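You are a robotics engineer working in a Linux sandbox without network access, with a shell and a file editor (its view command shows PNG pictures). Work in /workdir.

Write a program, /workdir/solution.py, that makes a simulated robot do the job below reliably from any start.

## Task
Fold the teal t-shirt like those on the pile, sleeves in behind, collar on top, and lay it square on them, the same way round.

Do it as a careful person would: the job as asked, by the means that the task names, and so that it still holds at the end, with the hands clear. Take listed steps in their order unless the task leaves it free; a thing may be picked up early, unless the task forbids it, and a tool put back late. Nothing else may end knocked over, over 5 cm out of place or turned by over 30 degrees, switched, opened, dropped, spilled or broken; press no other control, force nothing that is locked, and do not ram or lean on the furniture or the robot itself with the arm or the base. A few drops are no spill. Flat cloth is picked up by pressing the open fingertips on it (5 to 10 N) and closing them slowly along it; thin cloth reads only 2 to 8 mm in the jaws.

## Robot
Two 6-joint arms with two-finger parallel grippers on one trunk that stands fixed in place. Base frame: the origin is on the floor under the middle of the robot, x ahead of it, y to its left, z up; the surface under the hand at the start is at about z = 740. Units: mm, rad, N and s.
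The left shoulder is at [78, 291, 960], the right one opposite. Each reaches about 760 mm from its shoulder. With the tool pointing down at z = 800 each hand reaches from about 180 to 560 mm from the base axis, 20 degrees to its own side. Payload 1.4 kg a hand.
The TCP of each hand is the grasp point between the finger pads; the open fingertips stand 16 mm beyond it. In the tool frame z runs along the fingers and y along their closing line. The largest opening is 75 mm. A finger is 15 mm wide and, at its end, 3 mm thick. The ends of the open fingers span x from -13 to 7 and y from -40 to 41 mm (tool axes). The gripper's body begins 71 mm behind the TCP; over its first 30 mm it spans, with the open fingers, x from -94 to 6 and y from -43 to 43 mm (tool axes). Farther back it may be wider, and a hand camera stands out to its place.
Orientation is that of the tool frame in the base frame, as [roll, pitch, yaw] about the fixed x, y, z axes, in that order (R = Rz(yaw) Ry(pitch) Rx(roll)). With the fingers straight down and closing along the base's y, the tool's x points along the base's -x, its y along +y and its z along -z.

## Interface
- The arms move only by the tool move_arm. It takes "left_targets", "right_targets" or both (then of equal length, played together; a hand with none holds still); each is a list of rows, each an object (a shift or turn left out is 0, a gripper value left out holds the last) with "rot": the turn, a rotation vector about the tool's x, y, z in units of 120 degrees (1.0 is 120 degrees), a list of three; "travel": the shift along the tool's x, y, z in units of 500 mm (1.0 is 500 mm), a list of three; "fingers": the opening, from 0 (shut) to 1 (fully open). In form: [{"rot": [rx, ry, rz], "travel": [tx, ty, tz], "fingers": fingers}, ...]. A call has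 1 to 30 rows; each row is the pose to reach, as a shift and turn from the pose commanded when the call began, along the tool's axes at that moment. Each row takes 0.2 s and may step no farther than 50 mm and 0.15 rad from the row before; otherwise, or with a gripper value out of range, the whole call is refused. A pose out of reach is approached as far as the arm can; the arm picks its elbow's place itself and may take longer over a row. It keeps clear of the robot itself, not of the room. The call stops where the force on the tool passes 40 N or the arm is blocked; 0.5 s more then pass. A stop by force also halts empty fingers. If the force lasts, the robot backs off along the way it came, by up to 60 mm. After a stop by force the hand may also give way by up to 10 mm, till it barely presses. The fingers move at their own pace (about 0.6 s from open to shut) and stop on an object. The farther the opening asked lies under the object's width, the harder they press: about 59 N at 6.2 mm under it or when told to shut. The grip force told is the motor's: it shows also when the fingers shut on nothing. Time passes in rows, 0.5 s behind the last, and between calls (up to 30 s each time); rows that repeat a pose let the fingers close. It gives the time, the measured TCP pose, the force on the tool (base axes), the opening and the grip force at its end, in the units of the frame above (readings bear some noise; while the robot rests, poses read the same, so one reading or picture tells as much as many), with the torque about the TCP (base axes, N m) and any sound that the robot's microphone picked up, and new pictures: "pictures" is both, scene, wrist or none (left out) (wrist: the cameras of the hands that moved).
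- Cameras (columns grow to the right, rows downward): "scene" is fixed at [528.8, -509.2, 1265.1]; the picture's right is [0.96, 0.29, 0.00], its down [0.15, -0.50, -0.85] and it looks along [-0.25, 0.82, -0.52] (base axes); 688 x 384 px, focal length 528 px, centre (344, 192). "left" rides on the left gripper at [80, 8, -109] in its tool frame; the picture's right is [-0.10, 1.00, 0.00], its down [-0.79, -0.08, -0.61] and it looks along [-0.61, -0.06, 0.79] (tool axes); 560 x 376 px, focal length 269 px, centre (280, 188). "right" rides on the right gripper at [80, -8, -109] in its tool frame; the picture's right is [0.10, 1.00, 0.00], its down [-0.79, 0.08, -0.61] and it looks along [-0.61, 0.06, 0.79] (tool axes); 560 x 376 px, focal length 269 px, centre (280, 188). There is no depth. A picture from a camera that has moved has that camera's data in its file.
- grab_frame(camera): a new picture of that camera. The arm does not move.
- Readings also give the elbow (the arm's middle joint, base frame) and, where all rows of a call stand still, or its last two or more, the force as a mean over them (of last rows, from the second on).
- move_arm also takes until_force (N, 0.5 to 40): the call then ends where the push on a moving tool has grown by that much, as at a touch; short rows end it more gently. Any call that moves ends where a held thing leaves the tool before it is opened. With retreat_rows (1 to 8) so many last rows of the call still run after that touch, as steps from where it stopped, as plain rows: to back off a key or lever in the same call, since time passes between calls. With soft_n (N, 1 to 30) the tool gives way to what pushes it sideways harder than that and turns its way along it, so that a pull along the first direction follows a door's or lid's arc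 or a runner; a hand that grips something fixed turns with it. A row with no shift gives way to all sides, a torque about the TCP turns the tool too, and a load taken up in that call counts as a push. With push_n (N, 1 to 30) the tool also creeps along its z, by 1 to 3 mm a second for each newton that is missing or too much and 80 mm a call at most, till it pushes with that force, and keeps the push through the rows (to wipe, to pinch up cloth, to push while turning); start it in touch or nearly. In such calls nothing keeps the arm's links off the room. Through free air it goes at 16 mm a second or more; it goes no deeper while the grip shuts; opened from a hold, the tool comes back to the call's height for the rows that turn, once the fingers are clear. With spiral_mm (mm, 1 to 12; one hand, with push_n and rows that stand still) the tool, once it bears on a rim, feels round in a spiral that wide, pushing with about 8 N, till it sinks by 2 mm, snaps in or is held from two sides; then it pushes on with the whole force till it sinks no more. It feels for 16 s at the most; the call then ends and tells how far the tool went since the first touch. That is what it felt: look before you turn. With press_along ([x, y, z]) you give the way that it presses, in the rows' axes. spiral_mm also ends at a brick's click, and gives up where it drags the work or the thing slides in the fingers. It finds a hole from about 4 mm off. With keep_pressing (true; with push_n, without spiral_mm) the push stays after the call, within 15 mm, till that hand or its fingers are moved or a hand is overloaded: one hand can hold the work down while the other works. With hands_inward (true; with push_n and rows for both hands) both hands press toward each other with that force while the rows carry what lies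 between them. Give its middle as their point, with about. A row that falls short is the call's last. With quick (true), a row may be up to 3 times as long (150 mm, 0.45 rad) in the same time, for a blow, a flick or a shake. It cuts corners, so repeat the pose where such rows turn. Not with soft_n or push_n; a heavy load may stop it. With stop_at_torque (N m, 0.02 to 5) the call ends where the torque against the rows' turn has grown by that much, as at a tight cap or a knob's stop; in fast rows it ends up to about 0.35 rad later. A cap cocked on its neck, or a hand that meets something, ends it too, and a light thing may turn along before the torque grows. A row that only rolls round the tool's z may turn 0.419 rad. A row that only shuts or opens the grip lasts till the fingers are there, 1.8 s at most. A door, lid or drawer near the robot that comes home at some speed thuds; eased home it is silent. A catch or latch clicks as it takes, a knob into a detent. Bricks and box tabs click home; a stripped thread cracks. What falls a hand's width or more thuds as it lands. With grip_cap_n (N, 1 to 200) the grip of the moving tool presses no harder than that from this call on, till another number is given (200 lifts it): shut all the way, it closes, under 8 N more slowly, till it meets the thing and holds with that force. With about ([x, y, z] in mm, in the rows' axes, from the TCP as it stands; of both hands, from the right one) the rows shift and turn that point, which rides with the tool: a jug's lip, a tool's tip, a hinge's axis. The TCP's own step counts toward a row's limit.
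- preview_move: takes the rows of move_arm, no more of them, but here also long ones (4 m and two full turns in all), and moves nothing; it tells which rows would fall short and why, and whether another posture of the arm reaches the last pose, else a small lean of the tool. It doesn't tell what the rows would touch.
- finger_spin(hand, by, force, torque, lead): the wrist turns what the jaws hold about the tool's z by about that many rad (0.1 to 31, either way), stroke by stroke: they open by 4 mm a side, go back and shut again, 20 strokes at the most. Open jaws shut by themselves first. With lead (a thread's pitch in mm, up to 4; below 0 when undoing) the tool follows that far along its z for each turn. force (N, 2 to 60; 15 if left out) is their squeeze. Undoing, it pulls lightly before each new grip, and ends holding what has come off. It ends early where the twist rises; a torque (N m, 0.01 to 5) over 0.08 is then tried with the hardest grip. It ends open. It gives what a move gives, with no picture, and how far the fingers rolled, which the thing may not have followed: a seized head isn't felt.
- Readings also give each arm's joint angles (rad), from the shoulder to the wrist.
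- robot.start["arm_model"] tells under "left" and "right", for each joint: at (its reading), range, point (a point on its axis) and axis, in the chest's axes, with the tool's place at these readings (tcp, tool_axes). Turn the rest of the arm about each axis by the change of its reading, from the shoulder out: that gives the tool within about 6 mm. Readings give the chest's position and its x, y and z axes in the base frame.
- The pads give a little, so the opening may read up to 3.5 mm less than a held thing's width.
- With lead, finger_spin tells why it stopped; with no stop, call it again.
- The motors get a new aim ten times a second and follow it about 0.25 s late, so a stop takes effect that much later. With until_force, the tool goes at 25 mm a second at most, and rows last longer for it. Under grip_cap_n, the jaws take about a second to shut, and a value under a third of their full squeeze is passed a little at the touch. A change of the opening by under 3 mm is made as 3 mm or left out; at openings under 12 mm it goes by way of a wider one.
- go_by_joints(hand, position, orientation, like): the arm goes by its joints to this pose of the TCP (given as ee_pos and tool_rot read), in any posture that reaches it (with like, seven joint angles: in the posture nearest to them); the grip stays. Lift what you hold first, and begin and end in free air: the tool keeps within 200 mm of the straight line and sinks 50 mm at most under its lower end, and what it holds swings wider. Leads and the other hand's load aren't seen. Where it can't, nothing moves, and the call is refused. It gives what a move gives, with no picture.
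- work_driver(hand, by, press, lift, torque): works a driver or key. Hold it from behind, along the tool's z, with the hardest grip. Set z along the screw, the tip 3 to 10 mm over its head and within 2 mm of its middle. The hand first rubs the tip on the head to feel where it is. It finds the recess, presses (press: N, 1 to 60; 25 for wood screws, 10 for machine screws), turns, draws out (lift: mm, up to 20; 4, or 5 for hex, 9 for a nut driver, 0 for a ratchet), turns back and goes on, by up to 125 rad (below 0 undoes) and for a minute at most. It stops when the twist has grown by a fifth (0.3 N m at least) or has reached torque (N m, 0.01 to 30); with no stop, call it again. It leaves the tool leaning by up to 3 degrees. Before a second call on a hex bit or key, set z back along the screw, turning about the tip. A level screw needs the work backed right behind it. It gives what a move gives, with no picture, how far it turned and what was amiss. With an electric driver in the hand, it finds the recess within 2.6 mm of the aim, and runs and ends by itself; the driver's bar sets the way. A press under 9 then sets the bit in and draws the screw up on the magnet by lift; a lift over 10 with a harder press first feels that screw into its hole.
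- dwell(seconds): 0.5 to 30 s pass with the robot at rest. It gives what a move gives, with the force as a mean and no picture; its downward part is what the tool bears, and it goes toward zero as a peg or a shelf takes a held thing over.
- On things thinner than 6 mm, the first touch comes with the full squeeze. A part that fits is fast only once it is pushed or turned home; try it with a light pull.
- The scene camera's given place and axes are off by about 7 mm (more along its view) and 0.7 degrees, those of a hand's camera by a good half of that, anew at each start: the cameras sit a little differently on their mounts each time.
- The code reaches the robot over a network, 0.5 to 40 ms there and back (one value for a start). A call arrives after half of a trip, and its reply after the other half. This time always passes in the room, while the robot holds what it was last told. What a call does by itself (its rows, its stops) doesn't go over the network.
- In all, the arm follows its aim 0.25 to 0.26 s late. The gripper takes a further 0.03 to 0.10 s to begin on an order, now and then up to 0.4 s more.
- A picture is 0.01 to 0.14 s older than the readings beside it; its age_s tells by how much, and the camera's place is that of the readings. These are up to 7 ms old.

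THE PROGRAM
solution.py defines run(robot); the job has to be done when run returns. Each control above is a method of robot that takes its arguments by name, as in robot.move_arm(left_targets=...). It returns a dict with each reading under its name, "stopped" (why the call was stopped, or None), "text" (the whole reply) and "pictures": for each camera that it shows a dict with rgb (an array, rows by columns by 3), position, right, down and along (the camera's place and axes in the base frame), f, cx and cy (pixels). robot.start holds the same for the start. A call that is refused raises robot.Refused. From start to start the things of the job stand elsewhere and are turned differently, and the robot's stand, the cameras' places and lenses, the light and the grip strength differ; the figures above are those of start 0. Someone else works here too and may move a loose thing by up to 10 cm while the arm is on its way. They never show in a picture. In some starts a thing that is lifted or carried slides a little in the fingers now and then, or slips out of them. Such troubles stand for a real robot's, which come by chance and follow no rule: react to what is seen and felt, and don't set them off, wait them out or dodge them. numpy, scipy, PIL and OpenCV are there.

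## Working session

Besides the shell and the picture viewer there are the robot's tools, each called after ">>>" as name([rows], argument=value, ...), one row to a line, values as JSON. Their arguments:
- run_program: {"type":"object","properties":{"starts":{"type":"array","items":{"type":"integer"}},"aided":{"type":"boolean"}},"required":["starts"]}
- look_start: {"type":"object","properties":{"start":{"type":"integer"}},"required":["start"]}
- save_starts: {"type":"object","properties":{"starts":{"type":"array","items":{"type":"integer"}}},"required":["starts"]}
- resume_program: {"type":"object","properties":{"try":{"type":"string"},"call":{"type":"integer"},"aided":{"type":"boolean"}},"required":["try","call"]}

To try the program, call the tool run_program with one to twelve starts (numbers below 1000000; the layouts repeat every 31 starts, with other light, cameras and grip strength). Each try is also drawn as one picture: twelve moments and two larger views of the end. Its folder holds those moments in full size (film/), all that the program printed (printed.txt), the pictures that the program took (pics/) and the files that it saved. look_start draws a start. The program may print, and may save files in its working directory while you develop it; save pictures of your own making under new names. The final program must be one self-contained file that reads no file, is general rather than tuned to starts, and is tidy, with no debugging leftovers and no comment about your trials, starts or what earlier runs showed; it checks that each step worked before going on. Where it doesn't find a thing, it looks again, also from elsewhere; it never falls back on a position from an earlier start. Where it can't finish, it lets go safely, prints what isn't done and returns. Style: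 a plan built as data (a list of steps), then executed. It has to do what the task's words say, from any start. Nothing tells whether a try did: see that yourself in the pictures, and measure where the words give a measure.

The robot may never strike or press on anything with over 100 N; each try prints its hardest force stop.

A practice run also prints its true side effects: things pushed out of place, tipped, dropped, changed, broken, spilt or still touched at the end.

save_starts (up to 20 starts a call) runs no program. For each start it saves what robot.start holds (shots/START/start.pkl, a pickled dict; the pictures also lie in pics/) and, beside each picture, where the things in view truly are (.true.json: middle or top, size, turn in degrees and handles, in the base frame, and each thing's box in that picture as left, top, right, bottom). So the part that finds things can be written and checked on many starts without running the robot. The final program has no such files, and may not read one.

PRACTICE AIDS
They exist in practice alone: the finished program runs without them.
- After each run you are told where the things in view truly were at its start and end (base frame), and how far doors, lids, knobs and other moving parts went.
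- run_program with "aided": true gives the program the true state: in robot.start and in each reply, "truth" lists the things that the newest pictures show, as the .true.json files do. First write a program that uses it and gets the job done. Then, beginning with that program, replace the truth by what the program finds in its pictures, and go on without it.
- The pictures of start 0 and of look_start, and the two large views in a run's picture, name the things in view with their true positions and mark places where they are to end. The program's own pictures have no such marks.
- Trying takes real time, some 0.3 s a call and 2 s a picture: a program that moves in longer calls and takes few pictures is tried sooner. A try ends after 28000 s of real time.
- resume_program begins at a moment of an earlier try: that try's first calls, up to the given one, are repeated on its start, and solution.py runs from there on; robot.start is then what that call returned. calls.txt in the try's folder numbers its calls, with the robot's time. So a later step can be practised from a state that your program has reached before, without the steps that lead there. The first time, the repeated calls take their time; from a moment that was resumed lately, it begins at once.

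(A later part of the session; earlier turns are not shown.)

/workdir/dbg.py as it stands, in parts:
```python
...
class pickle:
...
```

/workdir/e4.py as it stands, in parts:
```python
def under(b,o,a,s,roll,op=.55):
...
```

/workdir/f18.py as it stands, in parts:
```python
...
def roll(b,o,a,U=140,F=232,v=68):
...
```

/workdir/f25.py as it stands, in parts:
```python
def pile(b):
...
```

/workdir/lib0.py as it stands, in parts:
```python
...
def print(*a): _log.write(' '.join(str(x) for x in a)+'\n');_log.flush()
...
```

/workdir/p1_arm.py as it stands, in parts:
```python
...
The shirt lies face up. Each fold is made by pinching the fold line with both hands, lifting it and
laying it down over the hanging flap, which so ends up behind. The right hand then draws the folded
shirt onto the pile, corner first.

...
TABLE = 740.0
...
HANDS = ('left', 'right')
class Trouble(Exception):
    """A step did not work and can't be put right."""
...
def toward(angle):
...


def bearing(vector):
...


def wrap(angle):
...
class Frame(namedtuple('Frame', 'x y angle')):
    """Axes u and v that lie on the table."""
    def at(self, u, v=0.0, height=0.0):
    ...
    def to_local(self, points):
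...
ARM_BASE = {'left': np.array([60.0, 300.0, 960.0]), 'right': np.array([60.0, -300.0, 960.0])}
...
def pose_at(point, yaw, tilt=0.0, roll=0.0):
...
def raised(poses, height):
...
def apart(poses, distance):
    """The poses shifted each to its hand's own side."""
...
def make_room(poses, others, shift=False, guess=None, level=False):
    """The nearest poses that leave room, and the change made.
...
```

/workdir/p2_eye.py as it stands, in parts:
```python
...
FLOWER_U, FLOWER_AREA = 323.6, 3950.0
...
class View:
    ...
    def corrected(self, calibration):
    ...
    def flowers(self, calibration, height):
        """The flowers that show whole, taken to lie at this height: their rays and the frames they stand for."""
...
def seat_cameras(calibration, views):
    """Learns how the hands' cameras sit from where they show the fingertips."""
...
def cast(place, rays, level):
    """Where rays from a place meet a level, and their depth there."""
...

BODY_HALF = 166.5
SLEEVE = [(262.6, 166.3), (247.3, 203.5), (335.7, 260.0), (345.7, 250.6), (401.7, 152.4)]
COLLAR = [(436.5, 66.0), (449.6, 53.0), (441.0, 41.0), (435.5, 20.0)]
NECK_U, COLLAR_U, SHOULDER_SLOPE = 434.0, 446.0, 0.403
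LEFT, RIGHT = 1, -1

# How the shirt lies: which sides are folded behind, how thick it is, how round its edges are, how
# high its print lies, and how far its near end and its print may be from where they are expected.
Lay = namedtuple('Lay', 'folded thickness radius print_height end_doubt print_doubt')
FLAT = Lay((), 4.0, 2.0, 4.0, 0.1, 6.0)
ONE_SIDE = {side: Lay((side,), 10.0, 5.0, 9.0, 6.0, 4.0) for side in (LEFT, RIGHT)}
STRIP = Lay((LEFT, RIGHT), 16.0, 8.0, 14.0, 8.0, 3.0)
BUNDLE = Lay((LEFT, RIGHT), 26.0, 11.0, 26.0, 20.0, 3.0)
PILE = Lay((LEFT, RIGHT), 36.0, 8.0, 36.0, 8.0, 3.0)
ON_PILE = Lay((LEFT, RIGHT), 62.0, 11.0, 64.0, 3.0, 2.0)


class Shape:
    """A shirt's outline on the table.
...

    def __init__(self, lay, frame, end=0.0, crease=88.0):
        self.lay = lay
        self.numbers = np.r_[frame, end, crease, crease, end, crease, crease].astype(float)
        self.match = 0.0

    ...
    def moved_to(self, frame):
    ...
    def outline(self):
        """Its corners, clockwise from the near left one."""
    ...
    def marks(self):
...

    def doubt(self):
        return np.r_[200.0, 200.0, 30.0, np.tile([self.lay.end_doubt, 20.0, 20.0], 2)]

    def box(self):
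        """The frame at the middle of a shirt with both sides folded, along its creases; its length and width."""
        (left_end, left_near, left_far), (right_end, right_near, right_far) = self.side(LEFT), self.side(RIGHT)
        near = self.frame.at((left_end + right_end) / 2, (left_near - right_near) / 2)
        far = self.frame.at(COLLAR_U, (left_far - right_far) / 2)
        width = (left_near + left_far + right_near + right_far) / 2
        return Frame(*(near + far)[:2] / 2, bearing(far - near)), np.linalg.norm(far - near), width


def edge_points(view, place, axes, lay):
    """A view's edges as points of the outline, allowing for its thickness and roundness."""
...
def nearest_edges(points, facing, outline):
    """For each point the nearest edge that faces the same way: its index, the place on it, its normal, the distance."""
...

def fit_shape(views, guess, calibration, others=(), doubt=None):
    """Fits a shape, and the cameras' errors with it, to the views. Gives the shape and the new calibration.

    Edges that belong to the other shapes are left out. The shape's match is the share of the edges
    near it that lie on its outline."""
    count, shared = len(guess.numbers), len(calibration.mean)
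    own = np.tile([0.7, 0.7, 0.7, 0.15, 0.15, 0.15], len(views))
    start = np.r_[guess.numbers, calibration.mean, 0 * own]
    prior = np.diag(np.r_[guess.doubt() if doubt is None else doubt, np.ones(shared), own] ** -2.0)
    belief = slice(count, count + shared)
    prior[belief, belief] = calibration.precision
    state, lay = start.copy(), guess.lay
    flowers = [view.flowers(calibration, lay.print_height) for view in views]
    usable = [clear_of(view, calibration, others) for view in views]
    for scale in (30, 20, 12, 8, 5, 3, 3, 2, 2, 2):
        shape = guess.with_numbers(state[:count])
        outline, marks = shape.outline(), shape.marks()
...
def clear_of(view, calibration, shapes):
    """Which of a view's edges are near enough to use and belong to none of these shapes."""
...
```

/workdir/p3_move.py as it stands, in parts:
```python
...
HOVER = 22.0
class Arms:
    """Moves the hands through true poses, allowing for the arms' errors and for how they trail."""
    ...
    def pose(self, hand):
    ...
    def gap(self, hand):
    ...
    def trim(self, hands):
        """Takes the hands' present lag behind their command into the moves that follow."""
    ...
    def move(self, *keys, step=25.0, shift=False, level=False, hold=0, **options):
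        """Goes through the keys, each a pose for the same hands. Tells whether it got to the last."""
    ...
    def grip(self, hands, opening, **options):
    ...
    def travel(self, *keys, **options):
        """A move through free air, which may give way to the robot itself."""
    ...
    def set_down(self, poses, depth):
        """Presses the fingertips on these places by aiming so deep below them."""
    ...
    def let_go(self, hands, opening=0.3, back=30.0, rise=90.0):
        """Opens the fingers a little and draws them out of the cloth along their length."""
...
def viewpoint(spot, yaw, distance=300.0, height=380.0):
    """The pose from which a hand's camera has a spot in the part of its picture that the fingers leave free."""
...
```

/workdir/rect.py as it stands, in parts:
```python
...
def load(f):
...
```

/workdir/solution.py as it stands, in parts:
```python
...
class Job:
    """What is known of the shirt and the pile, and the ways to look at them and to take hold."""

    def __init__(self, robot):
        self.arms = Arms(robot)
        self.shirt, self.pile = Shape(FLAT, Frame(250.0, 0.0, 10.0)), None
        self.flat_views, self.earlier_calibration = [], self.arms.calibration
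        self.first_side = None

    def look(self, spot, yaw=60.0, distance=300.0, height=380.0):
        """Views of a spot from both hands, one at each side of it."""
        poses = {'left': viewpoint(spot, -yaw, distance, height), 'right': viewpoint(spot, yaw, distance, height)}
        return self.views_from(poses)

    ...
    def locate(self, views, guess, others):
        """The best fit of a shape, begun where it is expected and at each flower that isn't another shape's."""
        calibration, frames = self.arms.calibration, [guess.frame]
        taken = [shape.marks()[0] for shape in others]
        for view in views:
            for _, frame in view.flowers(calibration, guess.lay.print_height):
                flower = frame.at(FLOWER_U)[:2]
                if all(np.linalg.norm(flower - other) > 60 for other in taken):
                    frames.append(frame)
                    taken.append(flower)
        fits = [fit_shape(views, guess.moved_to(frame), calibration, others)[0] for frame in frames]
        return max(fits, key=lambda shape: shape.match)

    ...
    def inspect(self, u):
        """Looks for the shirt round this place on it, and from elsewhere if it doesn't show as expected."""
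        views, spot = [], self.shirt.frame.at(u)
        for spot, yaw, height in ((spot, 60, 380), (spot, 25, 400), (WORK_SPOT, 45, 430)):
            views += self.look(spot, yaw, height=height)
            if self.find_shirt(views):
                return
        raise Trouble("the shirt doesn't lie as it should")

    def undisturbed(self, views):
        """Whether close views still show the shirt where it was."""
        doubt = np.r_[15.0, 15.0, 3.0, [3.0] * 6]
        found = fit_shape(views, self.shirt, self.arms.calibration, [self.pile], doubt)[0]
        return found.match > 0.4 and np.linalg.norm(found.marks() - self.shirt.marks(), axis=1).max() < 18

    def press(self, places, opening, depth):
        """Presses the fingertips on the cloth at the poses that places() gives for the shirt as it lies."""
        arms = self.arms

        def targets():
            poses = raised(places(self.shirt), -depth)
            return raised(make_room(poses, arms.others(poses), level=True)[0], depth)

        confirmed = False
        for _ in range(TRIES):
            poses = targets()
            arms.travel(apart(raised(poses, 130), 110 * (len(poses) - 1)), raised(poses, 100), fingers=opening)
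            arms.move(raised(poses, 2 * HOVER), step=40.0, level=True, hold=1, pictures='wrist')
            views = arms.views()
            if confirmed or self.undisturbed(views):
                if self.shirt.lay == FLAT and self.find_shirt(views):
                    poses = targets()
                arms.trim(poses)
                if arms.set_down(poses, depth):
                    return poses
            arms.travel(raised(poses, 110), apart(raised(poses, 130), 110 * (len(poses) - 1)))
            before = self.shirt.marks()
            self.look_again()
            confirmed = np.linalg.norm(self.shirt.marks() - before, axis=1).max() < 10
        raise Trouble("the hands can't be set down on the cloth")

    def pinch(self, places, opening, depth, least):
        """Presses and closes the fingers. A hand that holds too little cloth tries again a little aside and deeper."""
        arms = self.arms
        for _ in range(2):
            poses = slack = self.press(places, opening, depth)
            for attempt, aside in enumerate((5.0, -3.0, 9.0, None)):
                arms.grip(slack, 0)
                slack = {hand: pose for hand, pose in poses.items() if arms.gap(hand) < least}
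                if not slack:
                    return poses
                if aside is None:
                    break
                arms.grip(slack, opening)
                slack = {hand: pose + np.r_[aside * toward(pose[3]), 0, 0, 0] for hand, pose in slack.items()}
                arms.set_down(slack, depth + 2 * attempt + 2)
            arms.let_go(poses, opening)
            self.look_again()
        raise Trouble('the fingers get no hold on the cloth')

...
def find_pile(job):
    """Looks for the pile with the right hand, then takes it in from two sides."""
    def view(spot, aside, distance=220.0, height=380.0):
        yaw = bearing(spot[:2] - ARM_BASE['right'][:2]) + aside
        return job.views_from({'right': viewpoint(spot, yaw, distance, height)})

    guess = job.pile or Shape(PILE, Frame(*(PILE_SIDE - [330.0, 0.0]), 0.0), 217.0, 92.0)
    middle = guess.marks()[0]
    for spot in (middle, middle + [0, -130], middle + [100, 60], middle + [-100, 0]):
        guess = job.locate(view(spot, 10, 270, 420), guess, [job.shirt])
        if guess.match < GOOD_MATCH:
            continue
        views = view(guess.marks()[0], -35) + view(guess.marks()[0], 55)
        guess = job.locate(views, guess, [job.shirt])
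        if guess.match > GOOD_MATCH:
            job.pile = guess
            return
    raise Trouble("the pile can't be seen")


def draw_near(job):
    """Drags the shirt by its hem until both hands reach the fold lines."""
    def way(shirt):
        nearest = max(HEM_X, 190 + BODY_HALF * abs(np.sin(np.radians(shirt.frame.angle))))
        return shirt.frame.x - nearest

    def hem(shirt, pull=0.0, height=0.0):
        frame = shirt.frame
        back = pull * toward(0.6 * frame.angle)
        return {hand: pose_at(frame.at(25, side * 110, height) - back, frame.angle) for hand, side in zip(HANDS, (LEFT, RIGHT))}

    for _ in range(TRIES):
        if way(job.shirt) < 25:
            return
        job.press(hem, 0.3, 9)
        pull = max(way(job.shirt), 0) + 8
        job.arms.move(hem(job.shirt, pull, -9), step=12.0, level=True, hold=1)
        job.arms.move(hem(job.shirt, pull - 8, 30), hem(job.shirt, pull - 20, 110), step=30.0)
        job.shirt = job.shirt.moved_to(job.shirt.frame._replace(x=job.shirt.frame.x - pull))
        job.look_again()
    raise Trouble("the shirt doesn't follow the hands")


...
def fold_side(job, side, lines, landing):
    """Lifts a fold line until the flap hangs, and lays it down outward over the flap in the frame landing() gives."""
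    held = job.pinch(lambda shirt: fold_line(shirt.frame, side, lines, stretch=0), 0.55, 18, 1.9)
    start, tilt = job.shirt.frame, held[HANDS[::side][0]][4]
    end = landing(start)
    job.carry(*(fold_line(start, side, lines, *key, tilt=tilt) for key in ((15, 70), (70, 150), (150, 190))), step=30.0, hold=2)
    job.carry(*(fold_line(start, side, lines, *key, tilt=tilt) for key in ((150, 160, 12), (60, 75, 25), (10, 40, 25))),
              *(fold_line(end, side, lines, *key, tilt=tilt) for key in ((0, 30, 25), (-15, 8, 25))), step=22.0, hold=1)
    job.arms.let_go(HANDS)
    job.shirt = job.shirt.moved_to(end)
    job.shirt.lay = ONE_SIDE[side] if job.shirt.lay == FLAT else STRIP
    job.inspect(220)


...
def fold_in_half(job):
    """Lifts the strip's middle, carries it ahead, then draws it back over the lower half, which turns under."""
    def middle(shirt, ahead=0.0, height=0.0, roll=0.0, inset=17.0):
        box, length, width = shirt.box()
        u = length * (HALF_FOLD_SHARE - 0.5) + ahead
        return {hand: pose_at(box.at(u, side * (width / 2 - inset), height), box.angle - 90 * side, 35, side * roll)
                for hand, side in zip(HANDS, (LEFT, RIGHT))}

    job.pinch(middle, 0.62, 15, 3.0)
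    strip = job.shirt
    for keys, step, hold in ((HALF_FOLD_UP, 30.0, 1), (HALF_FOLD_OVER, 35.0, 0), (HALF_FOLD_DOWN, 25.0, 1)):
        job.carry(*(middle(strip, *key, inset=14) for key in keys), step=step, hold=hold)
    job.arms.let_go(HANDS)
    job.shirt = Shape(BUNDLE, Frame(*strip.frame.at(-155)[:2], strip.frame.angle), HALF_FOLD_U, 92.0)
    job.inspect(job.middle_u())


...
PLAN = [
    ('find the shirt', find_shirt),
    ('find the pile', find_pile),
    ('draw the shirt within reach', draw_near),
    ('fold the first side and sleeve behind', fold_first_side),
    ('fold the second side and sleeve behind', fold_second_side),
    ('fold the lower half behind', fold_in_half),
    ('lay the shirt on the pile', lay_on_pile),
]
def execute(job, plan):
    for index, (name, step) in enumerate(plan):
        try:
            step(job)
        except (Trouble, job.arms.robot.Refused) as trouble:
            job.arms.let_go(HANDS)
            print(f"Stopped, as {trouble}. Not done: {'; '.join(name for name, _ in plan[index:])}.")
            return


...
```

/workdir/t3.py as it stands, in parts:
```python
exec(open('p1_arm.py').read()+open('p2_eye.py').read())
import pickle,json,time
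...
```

```bash
cd /workdir && python3 - <<'E'
import pickle,glob,json,numpy as np
for n in sorted(int(f.split('/')[1]) for f in glob.glob('shots/*/start.pkl')):
    s=pickle.load(open(f'shots/{n}/start.pkl','rb'));print(n,np.round(s['left_ee_pos']),np.round(s['right_ee_pos']),end=' | ')
E
cat dry.py
```

```text
0 [289. 167. 989.] [ 311. -119.  984.] | 1 [ 265.   61. 1002.] [ 342. -197.  953.] | 2 [313. 112. 954.] [ 256.  -98. 1012.] | 3 [331. 217. 980.] [272. -33. 988.] | 4 [322.  80. 953.] [ 356. -169.  953.] | 5 [ 284.  177. 1017.] [ 316. -112.  953.] | 6 [316. 104. 954.] [ 296. -151. 1019.] | 7 [269.  44. 954.] [ 292. -162. 1017.] | 8 [362. 159. 953.] [320. -95. 953.] | 9 [ 265.   65. 1004.] [ 351. -177.  953.] | 10 [355. 278. 952.] [268. -54. 991.] | 11 [ 300.  147. 1024.] [ 381. -186.  953.] | 12 [324. 227. 953.] [ 268.  -67. 1014.] | 13 [343. 198. 953.] [320. -98. 953.] | 14 [345. 255. 976.] [269. -49. 953.] | 15 [336. 210. 953.] [318. -97. 953.] | 16 [321.  88. 954.] [ 354. -173.  953.] | 17 [268.  45. 954.] [ 296. -152. 1025.] | 18 [293. 160. 991.] [271. -39. 954.] | 19 [264.  74. 979.] [ 317. -234. 1000.] | 20 [377. 216. 953.] [ 312. -117.  953.] | 21 [ 262.   81. 1016.] [ 299. -146.  987.] | 22 [ 316.  234. 1008.] [268. -43. 952.] | 23 [ 295.  156. 1009.] [326. -74. 953.] | 24 [269.  44. 953.] [ 381. -288.  952.] | 25 [290. 164. 990.] [ 317. -102.  953.] | 26 [346. 248. 976.] [268. -46. 953.] | 27 [304. 132. 952.] [ 289. -166. 1003.] | 28 [272.  34. 953.] [ 338. -204.  982.] | 29 [305. 139. 982.] [ 307. -131.  953.] | 30 [315. 108. 953.] [ 356. -170.  953.] | # dry run of the first steps against saved pictures is not possible; this only checks the motion layer
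import sys,pickle as pk,os
os.makedirs('/tmp/d',exist_ok=True);os.chdir('/tmp/d')
exec(open('/workdir/solution.py').read())
class Fake:
    class Refused(Exception): pass
    def __init__(s,n): s.start=pk.load(open(f'/workdir/shots/{n}/start.pkl','rb'));s.c=dict(s.start)
    def grab_frame(s,camera): return {"pictures":{camera:{"rgb":np.zeros((4,4,3),"u1")}}}
    def move_arm(s,**k):
        s.c=dict(s.c);s.c['pictures']={}
        for h in HANDS:
            if h+'_targets' in k:
                rows=k[h+'_targets'];T=np.array([[0,0,0]]+[r['travel'] for r in rows])*500;W=Rotation.from_rotvec(np.array([[0,0,0]]+[r['rot'] for r in rows])*np.radians(120))
                assert np.linalg.norm(np.diff(T,axis=0),axis=1).max()<50 and (W[:-1].inv()*W[1:]).magnitude().max()<.15
                R=Rotation.from_euler('xyz',s.c[h+'_tool_rot']);s.c[h+'_ee_pos']=s.c[h+'_ee_pos']+R.apply(T[-1]);s.c[h+'_tool_rot']=(R*W[-1]).as_euler('xyz');n=len(rows)
                if 'fingers' in rows[-1]: s.c[h+'_finger_gap']=max(4,75*rows[-1]['fingers'])
        s.c['clock']+=.2*n+.5
        return s.c
import json
from importlib import import_module
sys.path.insert(0,'/workdir');tframe=import_module('v0').tframe
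for n in map(int,sys.argv[1:]):
    log('START',n);f=Fake(n);job=Job(Spy(f));t=[t for t in json.load(open(f'/workdir/shots/{n}/pics/000_left.true.json'))['things'] if 'own_corners' in t][0];o,a=tframe(t);job.shirt=Shape(FLAT,Frame(*o,np.degrees(a)))
    PP={0:(380,-452,0),1:(409,-442,-11),2:(432,-429,-27),3:(461,-310,21),4:(429,-439,22),5:(452,-422,-18),6:(420,-410,0),8:(394,-436,28),9:(498,-509,34),10:(394,-312,-10),11:(281,-466,-17),12:(447,-378,20),13:(325,-325,10),14:(373,-301,7),15:(451,-367,-16),16:(392,-545,-6),18:(457,-308,-30),20:(429,-432,30),21:(373,-413,-11),23:(379,-361,-23),24:(439,-493,4),25:(419,-483,22),26:(497,-367,-19),27:(419,-449,-4),29:(482,-442,-10),30:(379,-407,-12)}
    job.pile=Shape(PILE,Frame(*Frame(*PP.get(n,PP[0])).at(-337)[:2],PP.get(n,PP[0])[2]),228,91);Job.locate=lambda s,v,g,o:g
    if os.environ.get('G'): job.shirt=Shape(BUNDLE,Frame(65,0,0),210,92)
    Job.find_shirt=lambda s,v:True;Job.undisturbed=lambda s,v:True;seat_cameras=lambda *a:0
    execute(job,[_wrap(i,*s) for i,s in enumerate(PLAN) if i in((6,) if os.environ.get('G') else (0,3,4,5,6))])
```

```bash
cd /workdir && cp p4_job.py old_p4_049.txt && python3 - <<'E'
s=open('p2_eye.py').read()
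s=s.replace('''    def box(self):
        """The frame at the middle''','''    def plausible(self):
        """Whether its creases and its near end are about where this way of lying has them."""
        ends = [self.side(side)[0] - self.lay.end for side in (LEFT, RIGHT)]
        creases = [self.side(side)[1:].mean() - CREASE for side in self.lay.folded]
        return np.abs(ends + creases).max() < 45

    def box(self):
        """The frame at the middle''')
s=s.replace('''# How the shirt lies: which sides are folded behind, how thick it is, how round its edges are, how
# high its print lies, and how far its near end and its print may be from where they are expected.
Lay = namedtuple('Lay', 'folded thickness radius print_height end_doubt print_doubt')
FLAT = Lay((), 4.0, 2.0, 4.0, 0.1, 6.0)
ONE_SIDE = {side: Lay((side,), 10.0, 5.0, 9.0, 6.0, 4.0) for side in (LEFT, RIGHT)}
STRIP = Lay((LEFT, RIGHT), 16.0, 8.0, 14.0, 8.0, 3.0)
BUNDLE = Lay((LEFT, RIGHT), 26.0, 11.0, 26.0, 20.0, 3.0)
PILE = Lay((LEFT, RIGHT), 36.0, 8.0, 36.0, 8.0, 3.0)
ON_PILE = Lay((LEFT, RIGHT), 62.0, 11.0, 64.0, 3.0, 2.0)
''','''# How the shirt lies: which sides are folded behind, the u of its near end, how thick it is, how round its
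# edges are, how high its print lies, and how far its near end and its print may be from where they are expected.
Lay = namedtuple('Lay', 'folded end thickness radius print_height end_doubt print_doubt')
FLAT = Lay((), 0.0, 4.0, 2.0, 4.0, 0.1, 6.0)
ONE_SIDE = {side: Lay((side,), 0.0, 10.0, 5.0, 9.0, 6.0, 4.0) for side in (LEFT, RIGHT)}
STRIP = Lay((LEFT, RIGHT), 4.0, 16.0, 8.0, 14.0, 8.0, 3.0)
BUNDLE = Lay((LEFT, RIGHT), 208.0, 26.0, 11.0, 26.0, 20.0, 3.0)
PILE = Lay((LEFT, RIGHT), 217.0, 36.0, 8.0, 36.0, 8.0, 3.0)
ON_PILE = Lay((LEFT, RIGHT), 212.0, 62.0, 11.0, 64.0, 5.0, 2.0)
''')
s=s.replace("BODY_HALF = 166.5\n","BODY_HALF, CREASE = 166.5, 90.0\n")
s=s.replace('''    def __init__(self, lay, frame, end=0.0, crease=88.0):
        self.lay = lay
        self.numbers = np.r_[frame, end, crease, crease, end, crease, crease].astype(float)
''','''    def __init__(self, lay, frame):
        self.lay = lay
        self.numbers = np.r_[frame, [lay.end, CREASE, CREASE] * 2].astype(float)
''')
s+='''

def edges_in_place(views, shape, calibration, others):
    """Whether most of the edges in these views lie on the shape's outline."""
    gaps = []
    for view in views:
        clear = clear_of(view, calibration, others)
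        points, facing = edge_points(view, *view.corrected(calibration), shape.lay)[:2]
        gaps += list(nearest_edges(points[clear], facing[clear], shape.outline())[3])
    return len(gaps) > 30 and np.median(gaps) < 12


def flower_in_place(views, shape, calibration):
    """Whether one of these views shows a good part of the shape's flower where it should be."""
    for view in views:
        place, axes = view.corrected(calibration)
        for rays in view.blooms:
            rim = cast(place, rays @ axes.T, TABLE + shape.lay.print_height)[0]
            large = cv2.contourArea(rim.astype('f4')) > 0.3 * FLOWER_AREA
            if large and np.linalg.norm(rim - shape.marks()[0], axis=1).max() < 64:
                return True
    return False
'''
open('p2_eye.py','w').write(s)
s=open('p1_arm.py').read()
s=s.replace('''The right hand then draws the folded
shirt onto the pile, corner first.''','''The right hand then takes the folded
shirt by its right edge and draws it onto the pile.''')
open('p1_arm.py','w').write(s)
E
cat > p4_job.py <<'E'


# ---------------------------------------------------------------- finding and holding the shirt

WORK_SPOT, PILE_SPOT = np.array([450.0, 0.0]), np.array([410.0, -420.0])
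GOOD_MATCH = 0.6
TRIES = 4
EMPTY_GAP = 0.6

# How to pinch: the opening to begin with, how deep under the table to aim, the least gap of a good hold.
Pinch = namedtuple('Pinch', 'opening depth least')


class Job:
    """What is known of the shirt and the pile, and the ways to look at them and to take hold."""

    def __init__(self, robot):
        self.arms = Arms(robot)
        self.shirt, self.pile = Shape(FLAT, Frame(*(WORK_SPOT - [200.0, 0.0]), 10.0)), None
        self.flat_views, self.earlier_calibration = [], self.arms.calibration

    def views_from(self, poses):
        if not self.arms.travel(poses, fingers=1, hold=1, pictures='both'):
            self.arms.grip(poses, 1, pictures='both')
        return self.arms.views()

    def look(self, spot, yaw=60.0, distance=300.0, height=380.0):
        """Views of a spot from both hands, one at each side of it."""
        return self.views_from({'left': viewpoint(spot, -yaw, distance, height),
                                'right': viewpoint(spot, yaw, distance, height)})

    def look_right(self, spot, aside, distance=220.0, height=380.0):
        """Views of a spot that only the right hand gets near."""
        yaw = bearing(spot[:2] - ARM_BASE['right'][:2]) + aside
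        return self.views_from({'right': viewpoint(spot, yaw, distance, height)})

    def locate(self, views, guess, others):
        """The best fit of a shape, begun where it is expected and at each flower that isn't another shape's."""
        calibration, frames = self.arms.calibration, [guess.frame]
        taken = [shape.marks()[0] for shape in others]
        for view in views:
            for _, frame in view.flowers(calibration, guess.lay.print_height):
                flower = frame.at(FLOWER_U)[:2]
                if all(np.linalg.norm(flower - other) > 60 for other in taken):
                    frames.append(frame)
                    taken.append(flower)
        fits = [fit_shape(views, guess.moved_to(frame), calibration, others)[0] for frame in frames]
        return max(fits, key=lambda shape: shape.match * shape.plausible())

    def spots_shirt(self, views, guess):
        """Whether these views show the shirt lying that way; if so it is updated. Flat, it also calibrates the arms."""
        others = [self.pile] if self.pile and guess.lay != ON_PILE else []
        found = self.locate(views, guess, others)
        if found.match < GOOD_MATCH or not found.plausible():
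            return False
        if found.lay == FLAT:
            if np.linalg.norm(found.outline() - guess.outline(), axis=1).max() > 25:
                self.forget_views()
            self.flat_views += views
            found, self.arms.calibration = fit_shape(self.flat_views, found, self.earlier_calibration, others)
        self.shirt = found
        return True

    def forget_views(self):
        self.flat_views, self.earlier_calibration = [], self.arms.calibration

    def finds_shirt(self, guess):
        """Looks for the shirt where it is expected, and from elsewhere if it doesn't show there."""
        self.forget_views()
        spot, views = guess.middle(), []
        if guess.lay == ON_PILE:
            for aside in (-35, 55, 10):
                views += self.look_right(spot, aside, 140, 450)
            return self.spots_shirt(views, guess)
        for spot, yaw, height in ((spot, 60, 380), (spot, 25, 400), (WORK_SPOT, 45, 430)):
            views += self.look(spot, yaw, height=height)
            if self.spots_shirt(views, guess):
                return True
        return False

    def look_again(self, guess):
        if not self.finds_shirt(guess):
            raise Trouble("the shirt doesn't lie as it should")

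    def undisturbed(self, views):
        """Whether close views still show the shirt where it was."""
        shirt, calibration = self.shirt, self.arms.calibration
        if not edges_in_place(views, shirt, calibration, [self.pile]):
            return False
        return self.spots_shirt(views, shirt) if shirt.lay == FLAT else flower_in_place(views, shirt, calibration)

    def press(self, places, opening, depth):
        """Presses the fingertips on the cloth at the poses that places() gives for the shirt as it lies."""
        arms = self.arms

        def targets():
            poses = raised(places(self.shirt), -depth)
            return raised(make_room(poses, arms.others(poses), level=True)[0], depth)

        def aloft(poses):
            return apart(raised(poses, 130), 110 * (len(poses) - 1))

        confirmed = False
        for _ in range(TRIES):
            poses = targets()
            arms.travel(aloft(poses), raised(poses, 100), fingers=opening)
            arms.move(raised(poses, 2 * HOVER), step=40.0, level=True, hold=1, pictures='wrist')
            if self.undisturbed(arms.views()) or confirmed:
                poses = targets()
                arms.trim(poses)
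                if arms.set_down(poses, depth):
                    return poses
            arms.travel(raised(poses, 110), aloft(poses))
            before = self.shirt.marks()
            self.look_again(self.shirt)
            confirmed = np.linalg.norm(self.shirt.marks() - before, axis=1).max() < 10
        raise Trouble("the hands can't be set down on the cloth")

    def pinch(self, places, how):
        """Presses and closes the fingers. A hand that holds too little cloth tries again a little aside and deeper."""
        arms = self.arms
        for _ in range(2):
            poses = slack = self.press(places, how.opening, how.depth)
            for attempt, aside in enumerate((5.0, -3.0, 9.0, None)):
                arms.grip(slack, 0)
                slack = {hand: pose for hand, pose in poses.items() if arms.gap(hand) < how.least}
                if not slack:
                    return poses
                if aside is None:
                    break
                arms.grip(slack, how.opening)
                slack = {hand: pose + np.r_[aside * toward(pose[3]), 0, 0, 0] for hand, pose in slack.items()}
                arms.set_down(slack, how.depth + 2 * attempt + 2)
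            arms.let_go(poses, how.opening)
            self.look_again(self.shirt)
        raise Trouble('the fingers get no hold on the cloth')

    def carry(self, keys, step, **options):
        """Moves with cloth in the jaws, and tells whether that went through with the cloth still there."""
        self.arms.move(*keys, step=step, fingers=0, **options)
        return not self.arms.reply['stopped'] and all(self.arms.gap(hand) > EMPTY_GAP for hand in keys[0])

    def release(self, hands, **options):
        """Lets go; a hand that still holds the cloth up lowers it first."""
        poses = {hand: self.arms.pose(hand) for hand in hands if EMPTY_GAP < self.arms.gap(hand) < 15}
        lowered = {hand: np.r_[pose[:2], TABLE + 65, pose[3:]] for hand, pose in poses.items() if pose[2] > TABLE + 75}
        if lowered:
            self.arms.move(lowered, step=15.0)
        self.arms.let_go(hands, **options)

    def perform(self, action):
        """Runs an action, which may tell how the shirt should lie after it. While it lies as before, tries again."""
        for _ in range(TRIES):
            expected = action(self)
            if expected is None or self.finds_shirt(expected):
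                return
            self.look_again(self.shirt)
        raise Trouble('the shirt stays as it was')


# ---------------------------------------------------------------- the steps

def find_shirt(job):
    views = job.arms.views()
    for yaw, distance, height in ((30, 300, 400), (70, 280, 360)):
        views += job.look(WORK_SPOT, yaw, distance, height)
    seat_cameras(job.arms.calibration, views)
    if not job.spots_shirt(views, job.shirt):
        job.look_again(job.shirt)
    job.spots_shirt(job.look(job.shirt.frame.at(280), 65, 260, 310), job.shirt)


def find_pile(job):
    """Looks for the pile with the right hand, then takes it in from two sides."""
    guess = job.pile or Shape(PILE, Frame(*(PILE_SPOT - [FLOWER_U, 0.0]), 0.0))
    middle = guess.middle()
    for spot in (middle, middle + [0, -130], middle + [100, 60], middle + [-100, 0]):
        guess = job.locate(job.look_right(spot, 10, 270, 420), guess, [job.shirt])
        if guess.match < GOOD_MATCH:
            continue
        guess = job.locate(job.look_right(guess.middle(), -35) + job.look_right(guess.middle(), 55), guess, [job.shirt])
        if guess.match > GOOD_MATCH:
            job.pile = guess
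            return
    raise Trouble("the pile can't be seen")


HEM_X = 228.0


def draw_near(job):
    """Drags the shirt by its hem until both hands reach the fold lines."""
    def way(shirt):
        return shirt.frame.x - max(HEM_X, 190 + BODY_HALF * abs(np.sin(np.radians(shirt.frame.angle))))

    def hem(shirt, pull=0.0, height=0.0):
        frame = shirt.frame
        back = pull * toward(0.6 * frame.angle)
        return {hand: pose_at(frame.at(25, side * 110, height) - back, frame.angle) for hand, side in zip(HANDS, SIDES)}

    for _ in range(TRIES):
        if way(job.shirt) < 25:
            return
        job.press(hem, 0.3, 9)
        pull = max(way(job.shirt), 0) + 8
        job.arms.move(hem(job.shirt, pull, -9), step=12.0, level=True, hold=1)
        job.arms.move(hem(job.shirt, pull - 8, 30), hem(job.shirt, pull - 20, 110), step=30.0)
        job.look_again(job.shirt.moved_to(job.shirt.frame._replace(x=job.shirt.frame.x - pull)))
    if way(job.shirt) > 50:
        raise Trouble("the shirt doesn't follow the hands")


# Where a side's fold line is pinched, as u and v at the hem and at the shoulder. The first crease rolls
# outward while the second is made. The lower half is folded narrower, so that the upper half covers it.
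FIRST_LINE, SECOND_LINE = ((30.0, 79.0), (392.0, 81.0)), ((30.0, 80.0), (392.0, 89.0))
SIDE_PINCH = Pinch(0.55, 18.0, 1.9)
# The way of that line: inward, height, roll.
SIDE_UP = ((15, 70, 0), (70, 150, 0), (150, 190, 0))
SIDE_DOWN = ((150, 160, 12), (60, 75, 25), (10, 40, 25))
SIDE_OUT = ((0, 30, 25), (-15, 8, 25))


def fold_side(job, side, line, landing):
    """Lifts a fold line until the flap hangs, and lays it down outward over the flap in the frame landing() gives."""
    (hem_u, hem_v), (shoulder_u, shoulder_v) = line
    far, near = HANDS[::side]

    def hands(frame, inward=0.0, height=0.0, roll=0.0, stretch=3.0, tilt=20.0):
        shoulder = frame.at(shoulder_u + stretch, side * (shoulder_v - inward), height)
        hem = frame.at(hem_u - stretch, side * (hem_v - inward), height)
        return {far: pose_at(shoulder, frame.angle, tilt, -side * roll), near: pose_at(hem, frame.angle, -8, -side * roll / 2)}

    tilt = job.pinch(lambda shirt: hands(shirt.frame, stretch=0), SIDE_PINCH)[far][4]
    start, end = job.shirt.frame, landing(job.shirt.frame)
    up, down, out = ([hands(frame, *key, tilt=tilt) for key in keys]
                     for frame, keys in ((start, SIDE_UP), (start, SIDE_DOWN), (end, SIDE_OUT)))
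    if job.carry(up, 30.0, hold=2):
        job.carry(down + out, 22.0, hold=1)
    job.release(HANDS)
    return Shape(ONE_SIDE[side] if job.shirt.lay == FLAT else STRIP, end)


def fold_first_side(job):
    """Folds the side behind that leaves both folds within easy reach, and sets the shirt straight in laying it down."""
    def landing(frame, side):
        return Frame(HEM_X, side * max(0, *(side * frame.at(u)[1] for u, _ in FIRST_LINE)), 0.0)

    def reach(frame, side, v):
        return np.linalg.norm((frame.at(FIRST_LINE[1][0], side * v) - ARM_BASE[HANDS[::side][0]])[:2])

    def strain(side):
        end = landing(job.shirt.frame, side)
        return max(reach(job.shirt.frame, side, 80), reach(end, -side, 60)) + abs(end.y) / 4

    side = min(SIDES, key=strain)
    return fold_side(job, side, FIRST_LINE, lambda start: landing(start, side))


def fold_second_side(job):
    return fold_side(job, -job.shirt.lay.folded[0], SECOND_LINE, lambda start: start)


HALF_PINCH, HALF_SHARE = Pinch(0.62, 15.0, 3.0), 0.452
# The way of the pinched middle line: ahead, height, roll.
HALF_UP = ((8, 50, 0), (30, 95, 0), (75, 138, 0), (135, 160, 0))
HALF_OVER = ((-25, 165, 10), (-65, 142, 15))
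HALF_DOWN = ((-105, 90, 20), (-128, 40, 30), (-140, 14, 30))


def fold_in_half(job):
    """Lifts the strip's middle, carries it ahead, then draws it back over the lower half, which turns under."""
    def hands(shirt, ahead=0.0, height=0.0, roll=0.0, inset=17.0):
        box, length, width = shirt.box()
        u = length * (HALF_SHARE - 0.5) + ahead
        return {hand: pose_at(box.at(u, side * (width / 2 - inset), height), box.angle - 90 * side, 35, side * roll)
                for hand, side in zip(HANDS, SIDES)}

    job.pinch(hands, HALF_PINCH)
    strip = job.shirt
    for keys, step, hold in ((HALF_UP, 30.0, 1), (HALF_OVER, 35.0, 0), (HALF_DOWN, 25.0, 1)):
        if not job.carry([hands(strip, *key, inset=14) for key in keys], step, hold=hold):
            break
    job.release(HANDS)
    return Shape(BUNDLE, Frame(*strip.frame.at(HALF_DOWN[-1][0] - 15)[:2], strip.frame.angle))


TOW_PINCH, TOW_U, TOW_INSET = Pinch(0.65, 15.0, 3.5), 3.0, 14.0
TOW_HEADING, TOW_HEIGHT, TRAIL, TURN_RADIUS, LAST_RUN = -86.0, 135.0, 110.0, 50.0, 190.0
PILE_TOP = 42.0
# The way onto the pile in stages: how far short of the end, how high over the pile.
LAY_DOWN = (((165, 103), (100, 112)), ((45, 65), (10, 34)), ((0, 12),))
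LEFT_PARK = pose_at([520.0, 230.0, 950.0], -90, 35)


def towing(point, heading, height, roll=20.0):
    return {'right': pose_at(np.r_[point[:2], TABLE + height], heading - TOW_HEADING, 0, roll)}


def tow_path(start, heading, end, last_heading):
    """Places and headings of the towing hand: a turn, a straight, and a turn into line with the end.

    The part of the shirt that lies on the table follows the hand like a trailer."""
    run = np.clip((end - start) @ toward(last_heading) - 60, 60, LAST_RUN)
    tail, staging = start - TRAIL * toward(heading), end - (TRAIL + run) * toward(last_heading)

    def arc(tail, first, last):
        radius = np.sign(last - first) * TURN_RADIUS
        centre = tail + radius * toward(first + 90)
        angles = np.linspace(first, last, int(abs(last - first) / 12) + 2)
        return [(centre - radius * toward(angle + 90), angle) for angle in angles]

    course = bearing(staging - tail)
    for _ in range(5):
        tails = arc(tail, heading, course)
        course = bearing(staging - tails[-1][0])
    cut = TURN_RADIUS * np.tan(np.radians(abs(last_heading - course) / 2))
    tails += arc(staging - cut * toward(course), course, last_heading)
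    return [(tail + TRAIL * toward(angle), angle) for tail, angle in tails[1:]]


def lay_on_pile(job):
    """Tows the folded shirt by the middle of its right edge to beside the pile, and from there onto it."""
    def edge(shirt):
        box, _, width = shirt.box()
        return towing(box.at(TOW_U, TOW_INSET - width / 2), box.angle + TOW_HEADING, 4, 10)

    def goal():
        box = job.pile.box()[0]
        return box.at(*held), box.angle + TOW_HEADING

    def tow(point, heading):
        keys = [towing(*place, TOW_HEIGHT) for place in tow_path(point, heading, *goal())]
        return job.carry(keys, 25.0, pictures='wrist')

    arms = job.arms
    arms.travel({'left': LEFT_PARK}, fingers=1)
    job.pinch(edge, TOW_PINCH)
    box, hand = job.shirt.box()[0], arms.pose('right')
    held, heading = box.to_local(hand) + [-3.0, 3.0], box.angle + TOW_HEADING
    start = box.at(*held) - 10 * toward(heading)
    carried = job.carry([towing(hand, heading, 45), towing(start, heading, TOW_HEIGHT)], 20.0) and tow(start, heading)
    if carried and not flower_in_place(arms.views(), job.pile, arms.calibration):
        hand, heading = arms.pose('right'), goal()[1]
        job.pile = job.locate(arms.views() + job.views_from({'left': viewpoint(job.pile.middle(), -90, 520, 300)}), job.pile, [])
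        carried = tow(np.r_[hand[:2], TABLE], heading)
    end, heading = goal()
    for stage, step in zip(LAY_DOWN, (20.0, 15.0, 10.0)):
        keys = [towing(end - short * toward(heading), heading, PILE_TOP + height) for short, height in stage]
        carried = carried and job.carry(keys, step)
        arms.trim(['right'])
    job.release(['right'], back=40.0, rise=80.0)
    if carried:
        return Shape(ON_PILE, job.pile.frame)
    job.look_again(job.shirt)
    return lay_on_pile(job)


def check_result(job):
    """Compares the shirt's outline and heading with the pile's."""
    box, length, width = job.pile.box()
    overhang = (abs(box.to_local(job.shirt.outline())) - [length / 2, width / 2]).max()
    if overhang > 35 or abs(wrap(job.shirt.box()[0].angle - box.angle)) > 12:
        raise Trouble("the shirt doesn't lie square on the pile")


PLAN = [
    ('find the shirt', find_shirt),
    ('find the pile', find_pile),
    ('draw the shirt within reach', draw_near),
    ('fold the first side and sleeve behind', fold_first_side),
    ('fold the second side and sleeve behind', fold_second_side),
    ('fold the lower half behind', fold_in_half),
    ('see where the pile is now', find_pile),
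    ('lay the shirt on the pile', lay_on_pile),
    ('have it square on the pile', check_result),
]


def execute(job, plan):
    for index, (_, action) in enumerate(plan):
        try:
            job.perform(action)
        except (Trouble, job.arms.robot.Refused) as trouble:
            job.release([hand for hand in HANDS if job.arms.pose(hand)[2] < TABLE + 200])
            print(f"Stopped, as {trouble}. Not done: {'; '.join(name for name, _ in plan[index:])}.")
            return


def run(robot):
    execute(Job(robot), PLAN)
E
python3 - <<'E'
s=open('/workdir/p2_eye.py').read()
s=s.replace("LEFT, RIGHT = 1, -1\n","SIDES = LEFT, RIGHT = 1, -1\n").replace("(LEFT, RIGHT)","SIDES")
s=s.replace('''    def doubt(self):''','''    def middle(self):
        return self.frame.at((self.lay.end + COLLAR_U) / 2)[:2]

    def doubt(self):''')
s=s.replace("def fit_shape(views, guess, calibration, others=(), doubt=None):","def fit_shape(views, guess, calibration, others):").replace("guess.doubt() if doubt is None else doubt","guess.doubt()")
open('/workdir/p2_eye.py','w').write(s)
E
grep -n "SIDES" p2_eye.py
```

```text
147:SIDES = LEFT, RIGHT = 1, -1
153:ONE_SIDE = {side: Lay((side,), 0.0, 10.0, 5.0, 9.0, 6.0, 4.0) for side in SIDES}
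154:STRIP = Lay(SIDES, 4.0, 16.0, 8.0, 14.0, 8.0, 3.0)
155:BUNDLE = Lay(SIDES, 208.0, 26.0, 11.0, 26.0, 20.0, 3.0)
156:PILE = Lay(SIDES, 217.0, 36.0, 8.0, 36.0, 8.0, 3.0)
157:ON_PILE = Lay(SIDES, 212.0, 62.0, 11.0, 64.0, 5.0, 2.0)
193:        for side in SIDES:
213:        ends = [self.side(side)[0] - self.lay.end for side in SIDES]
```

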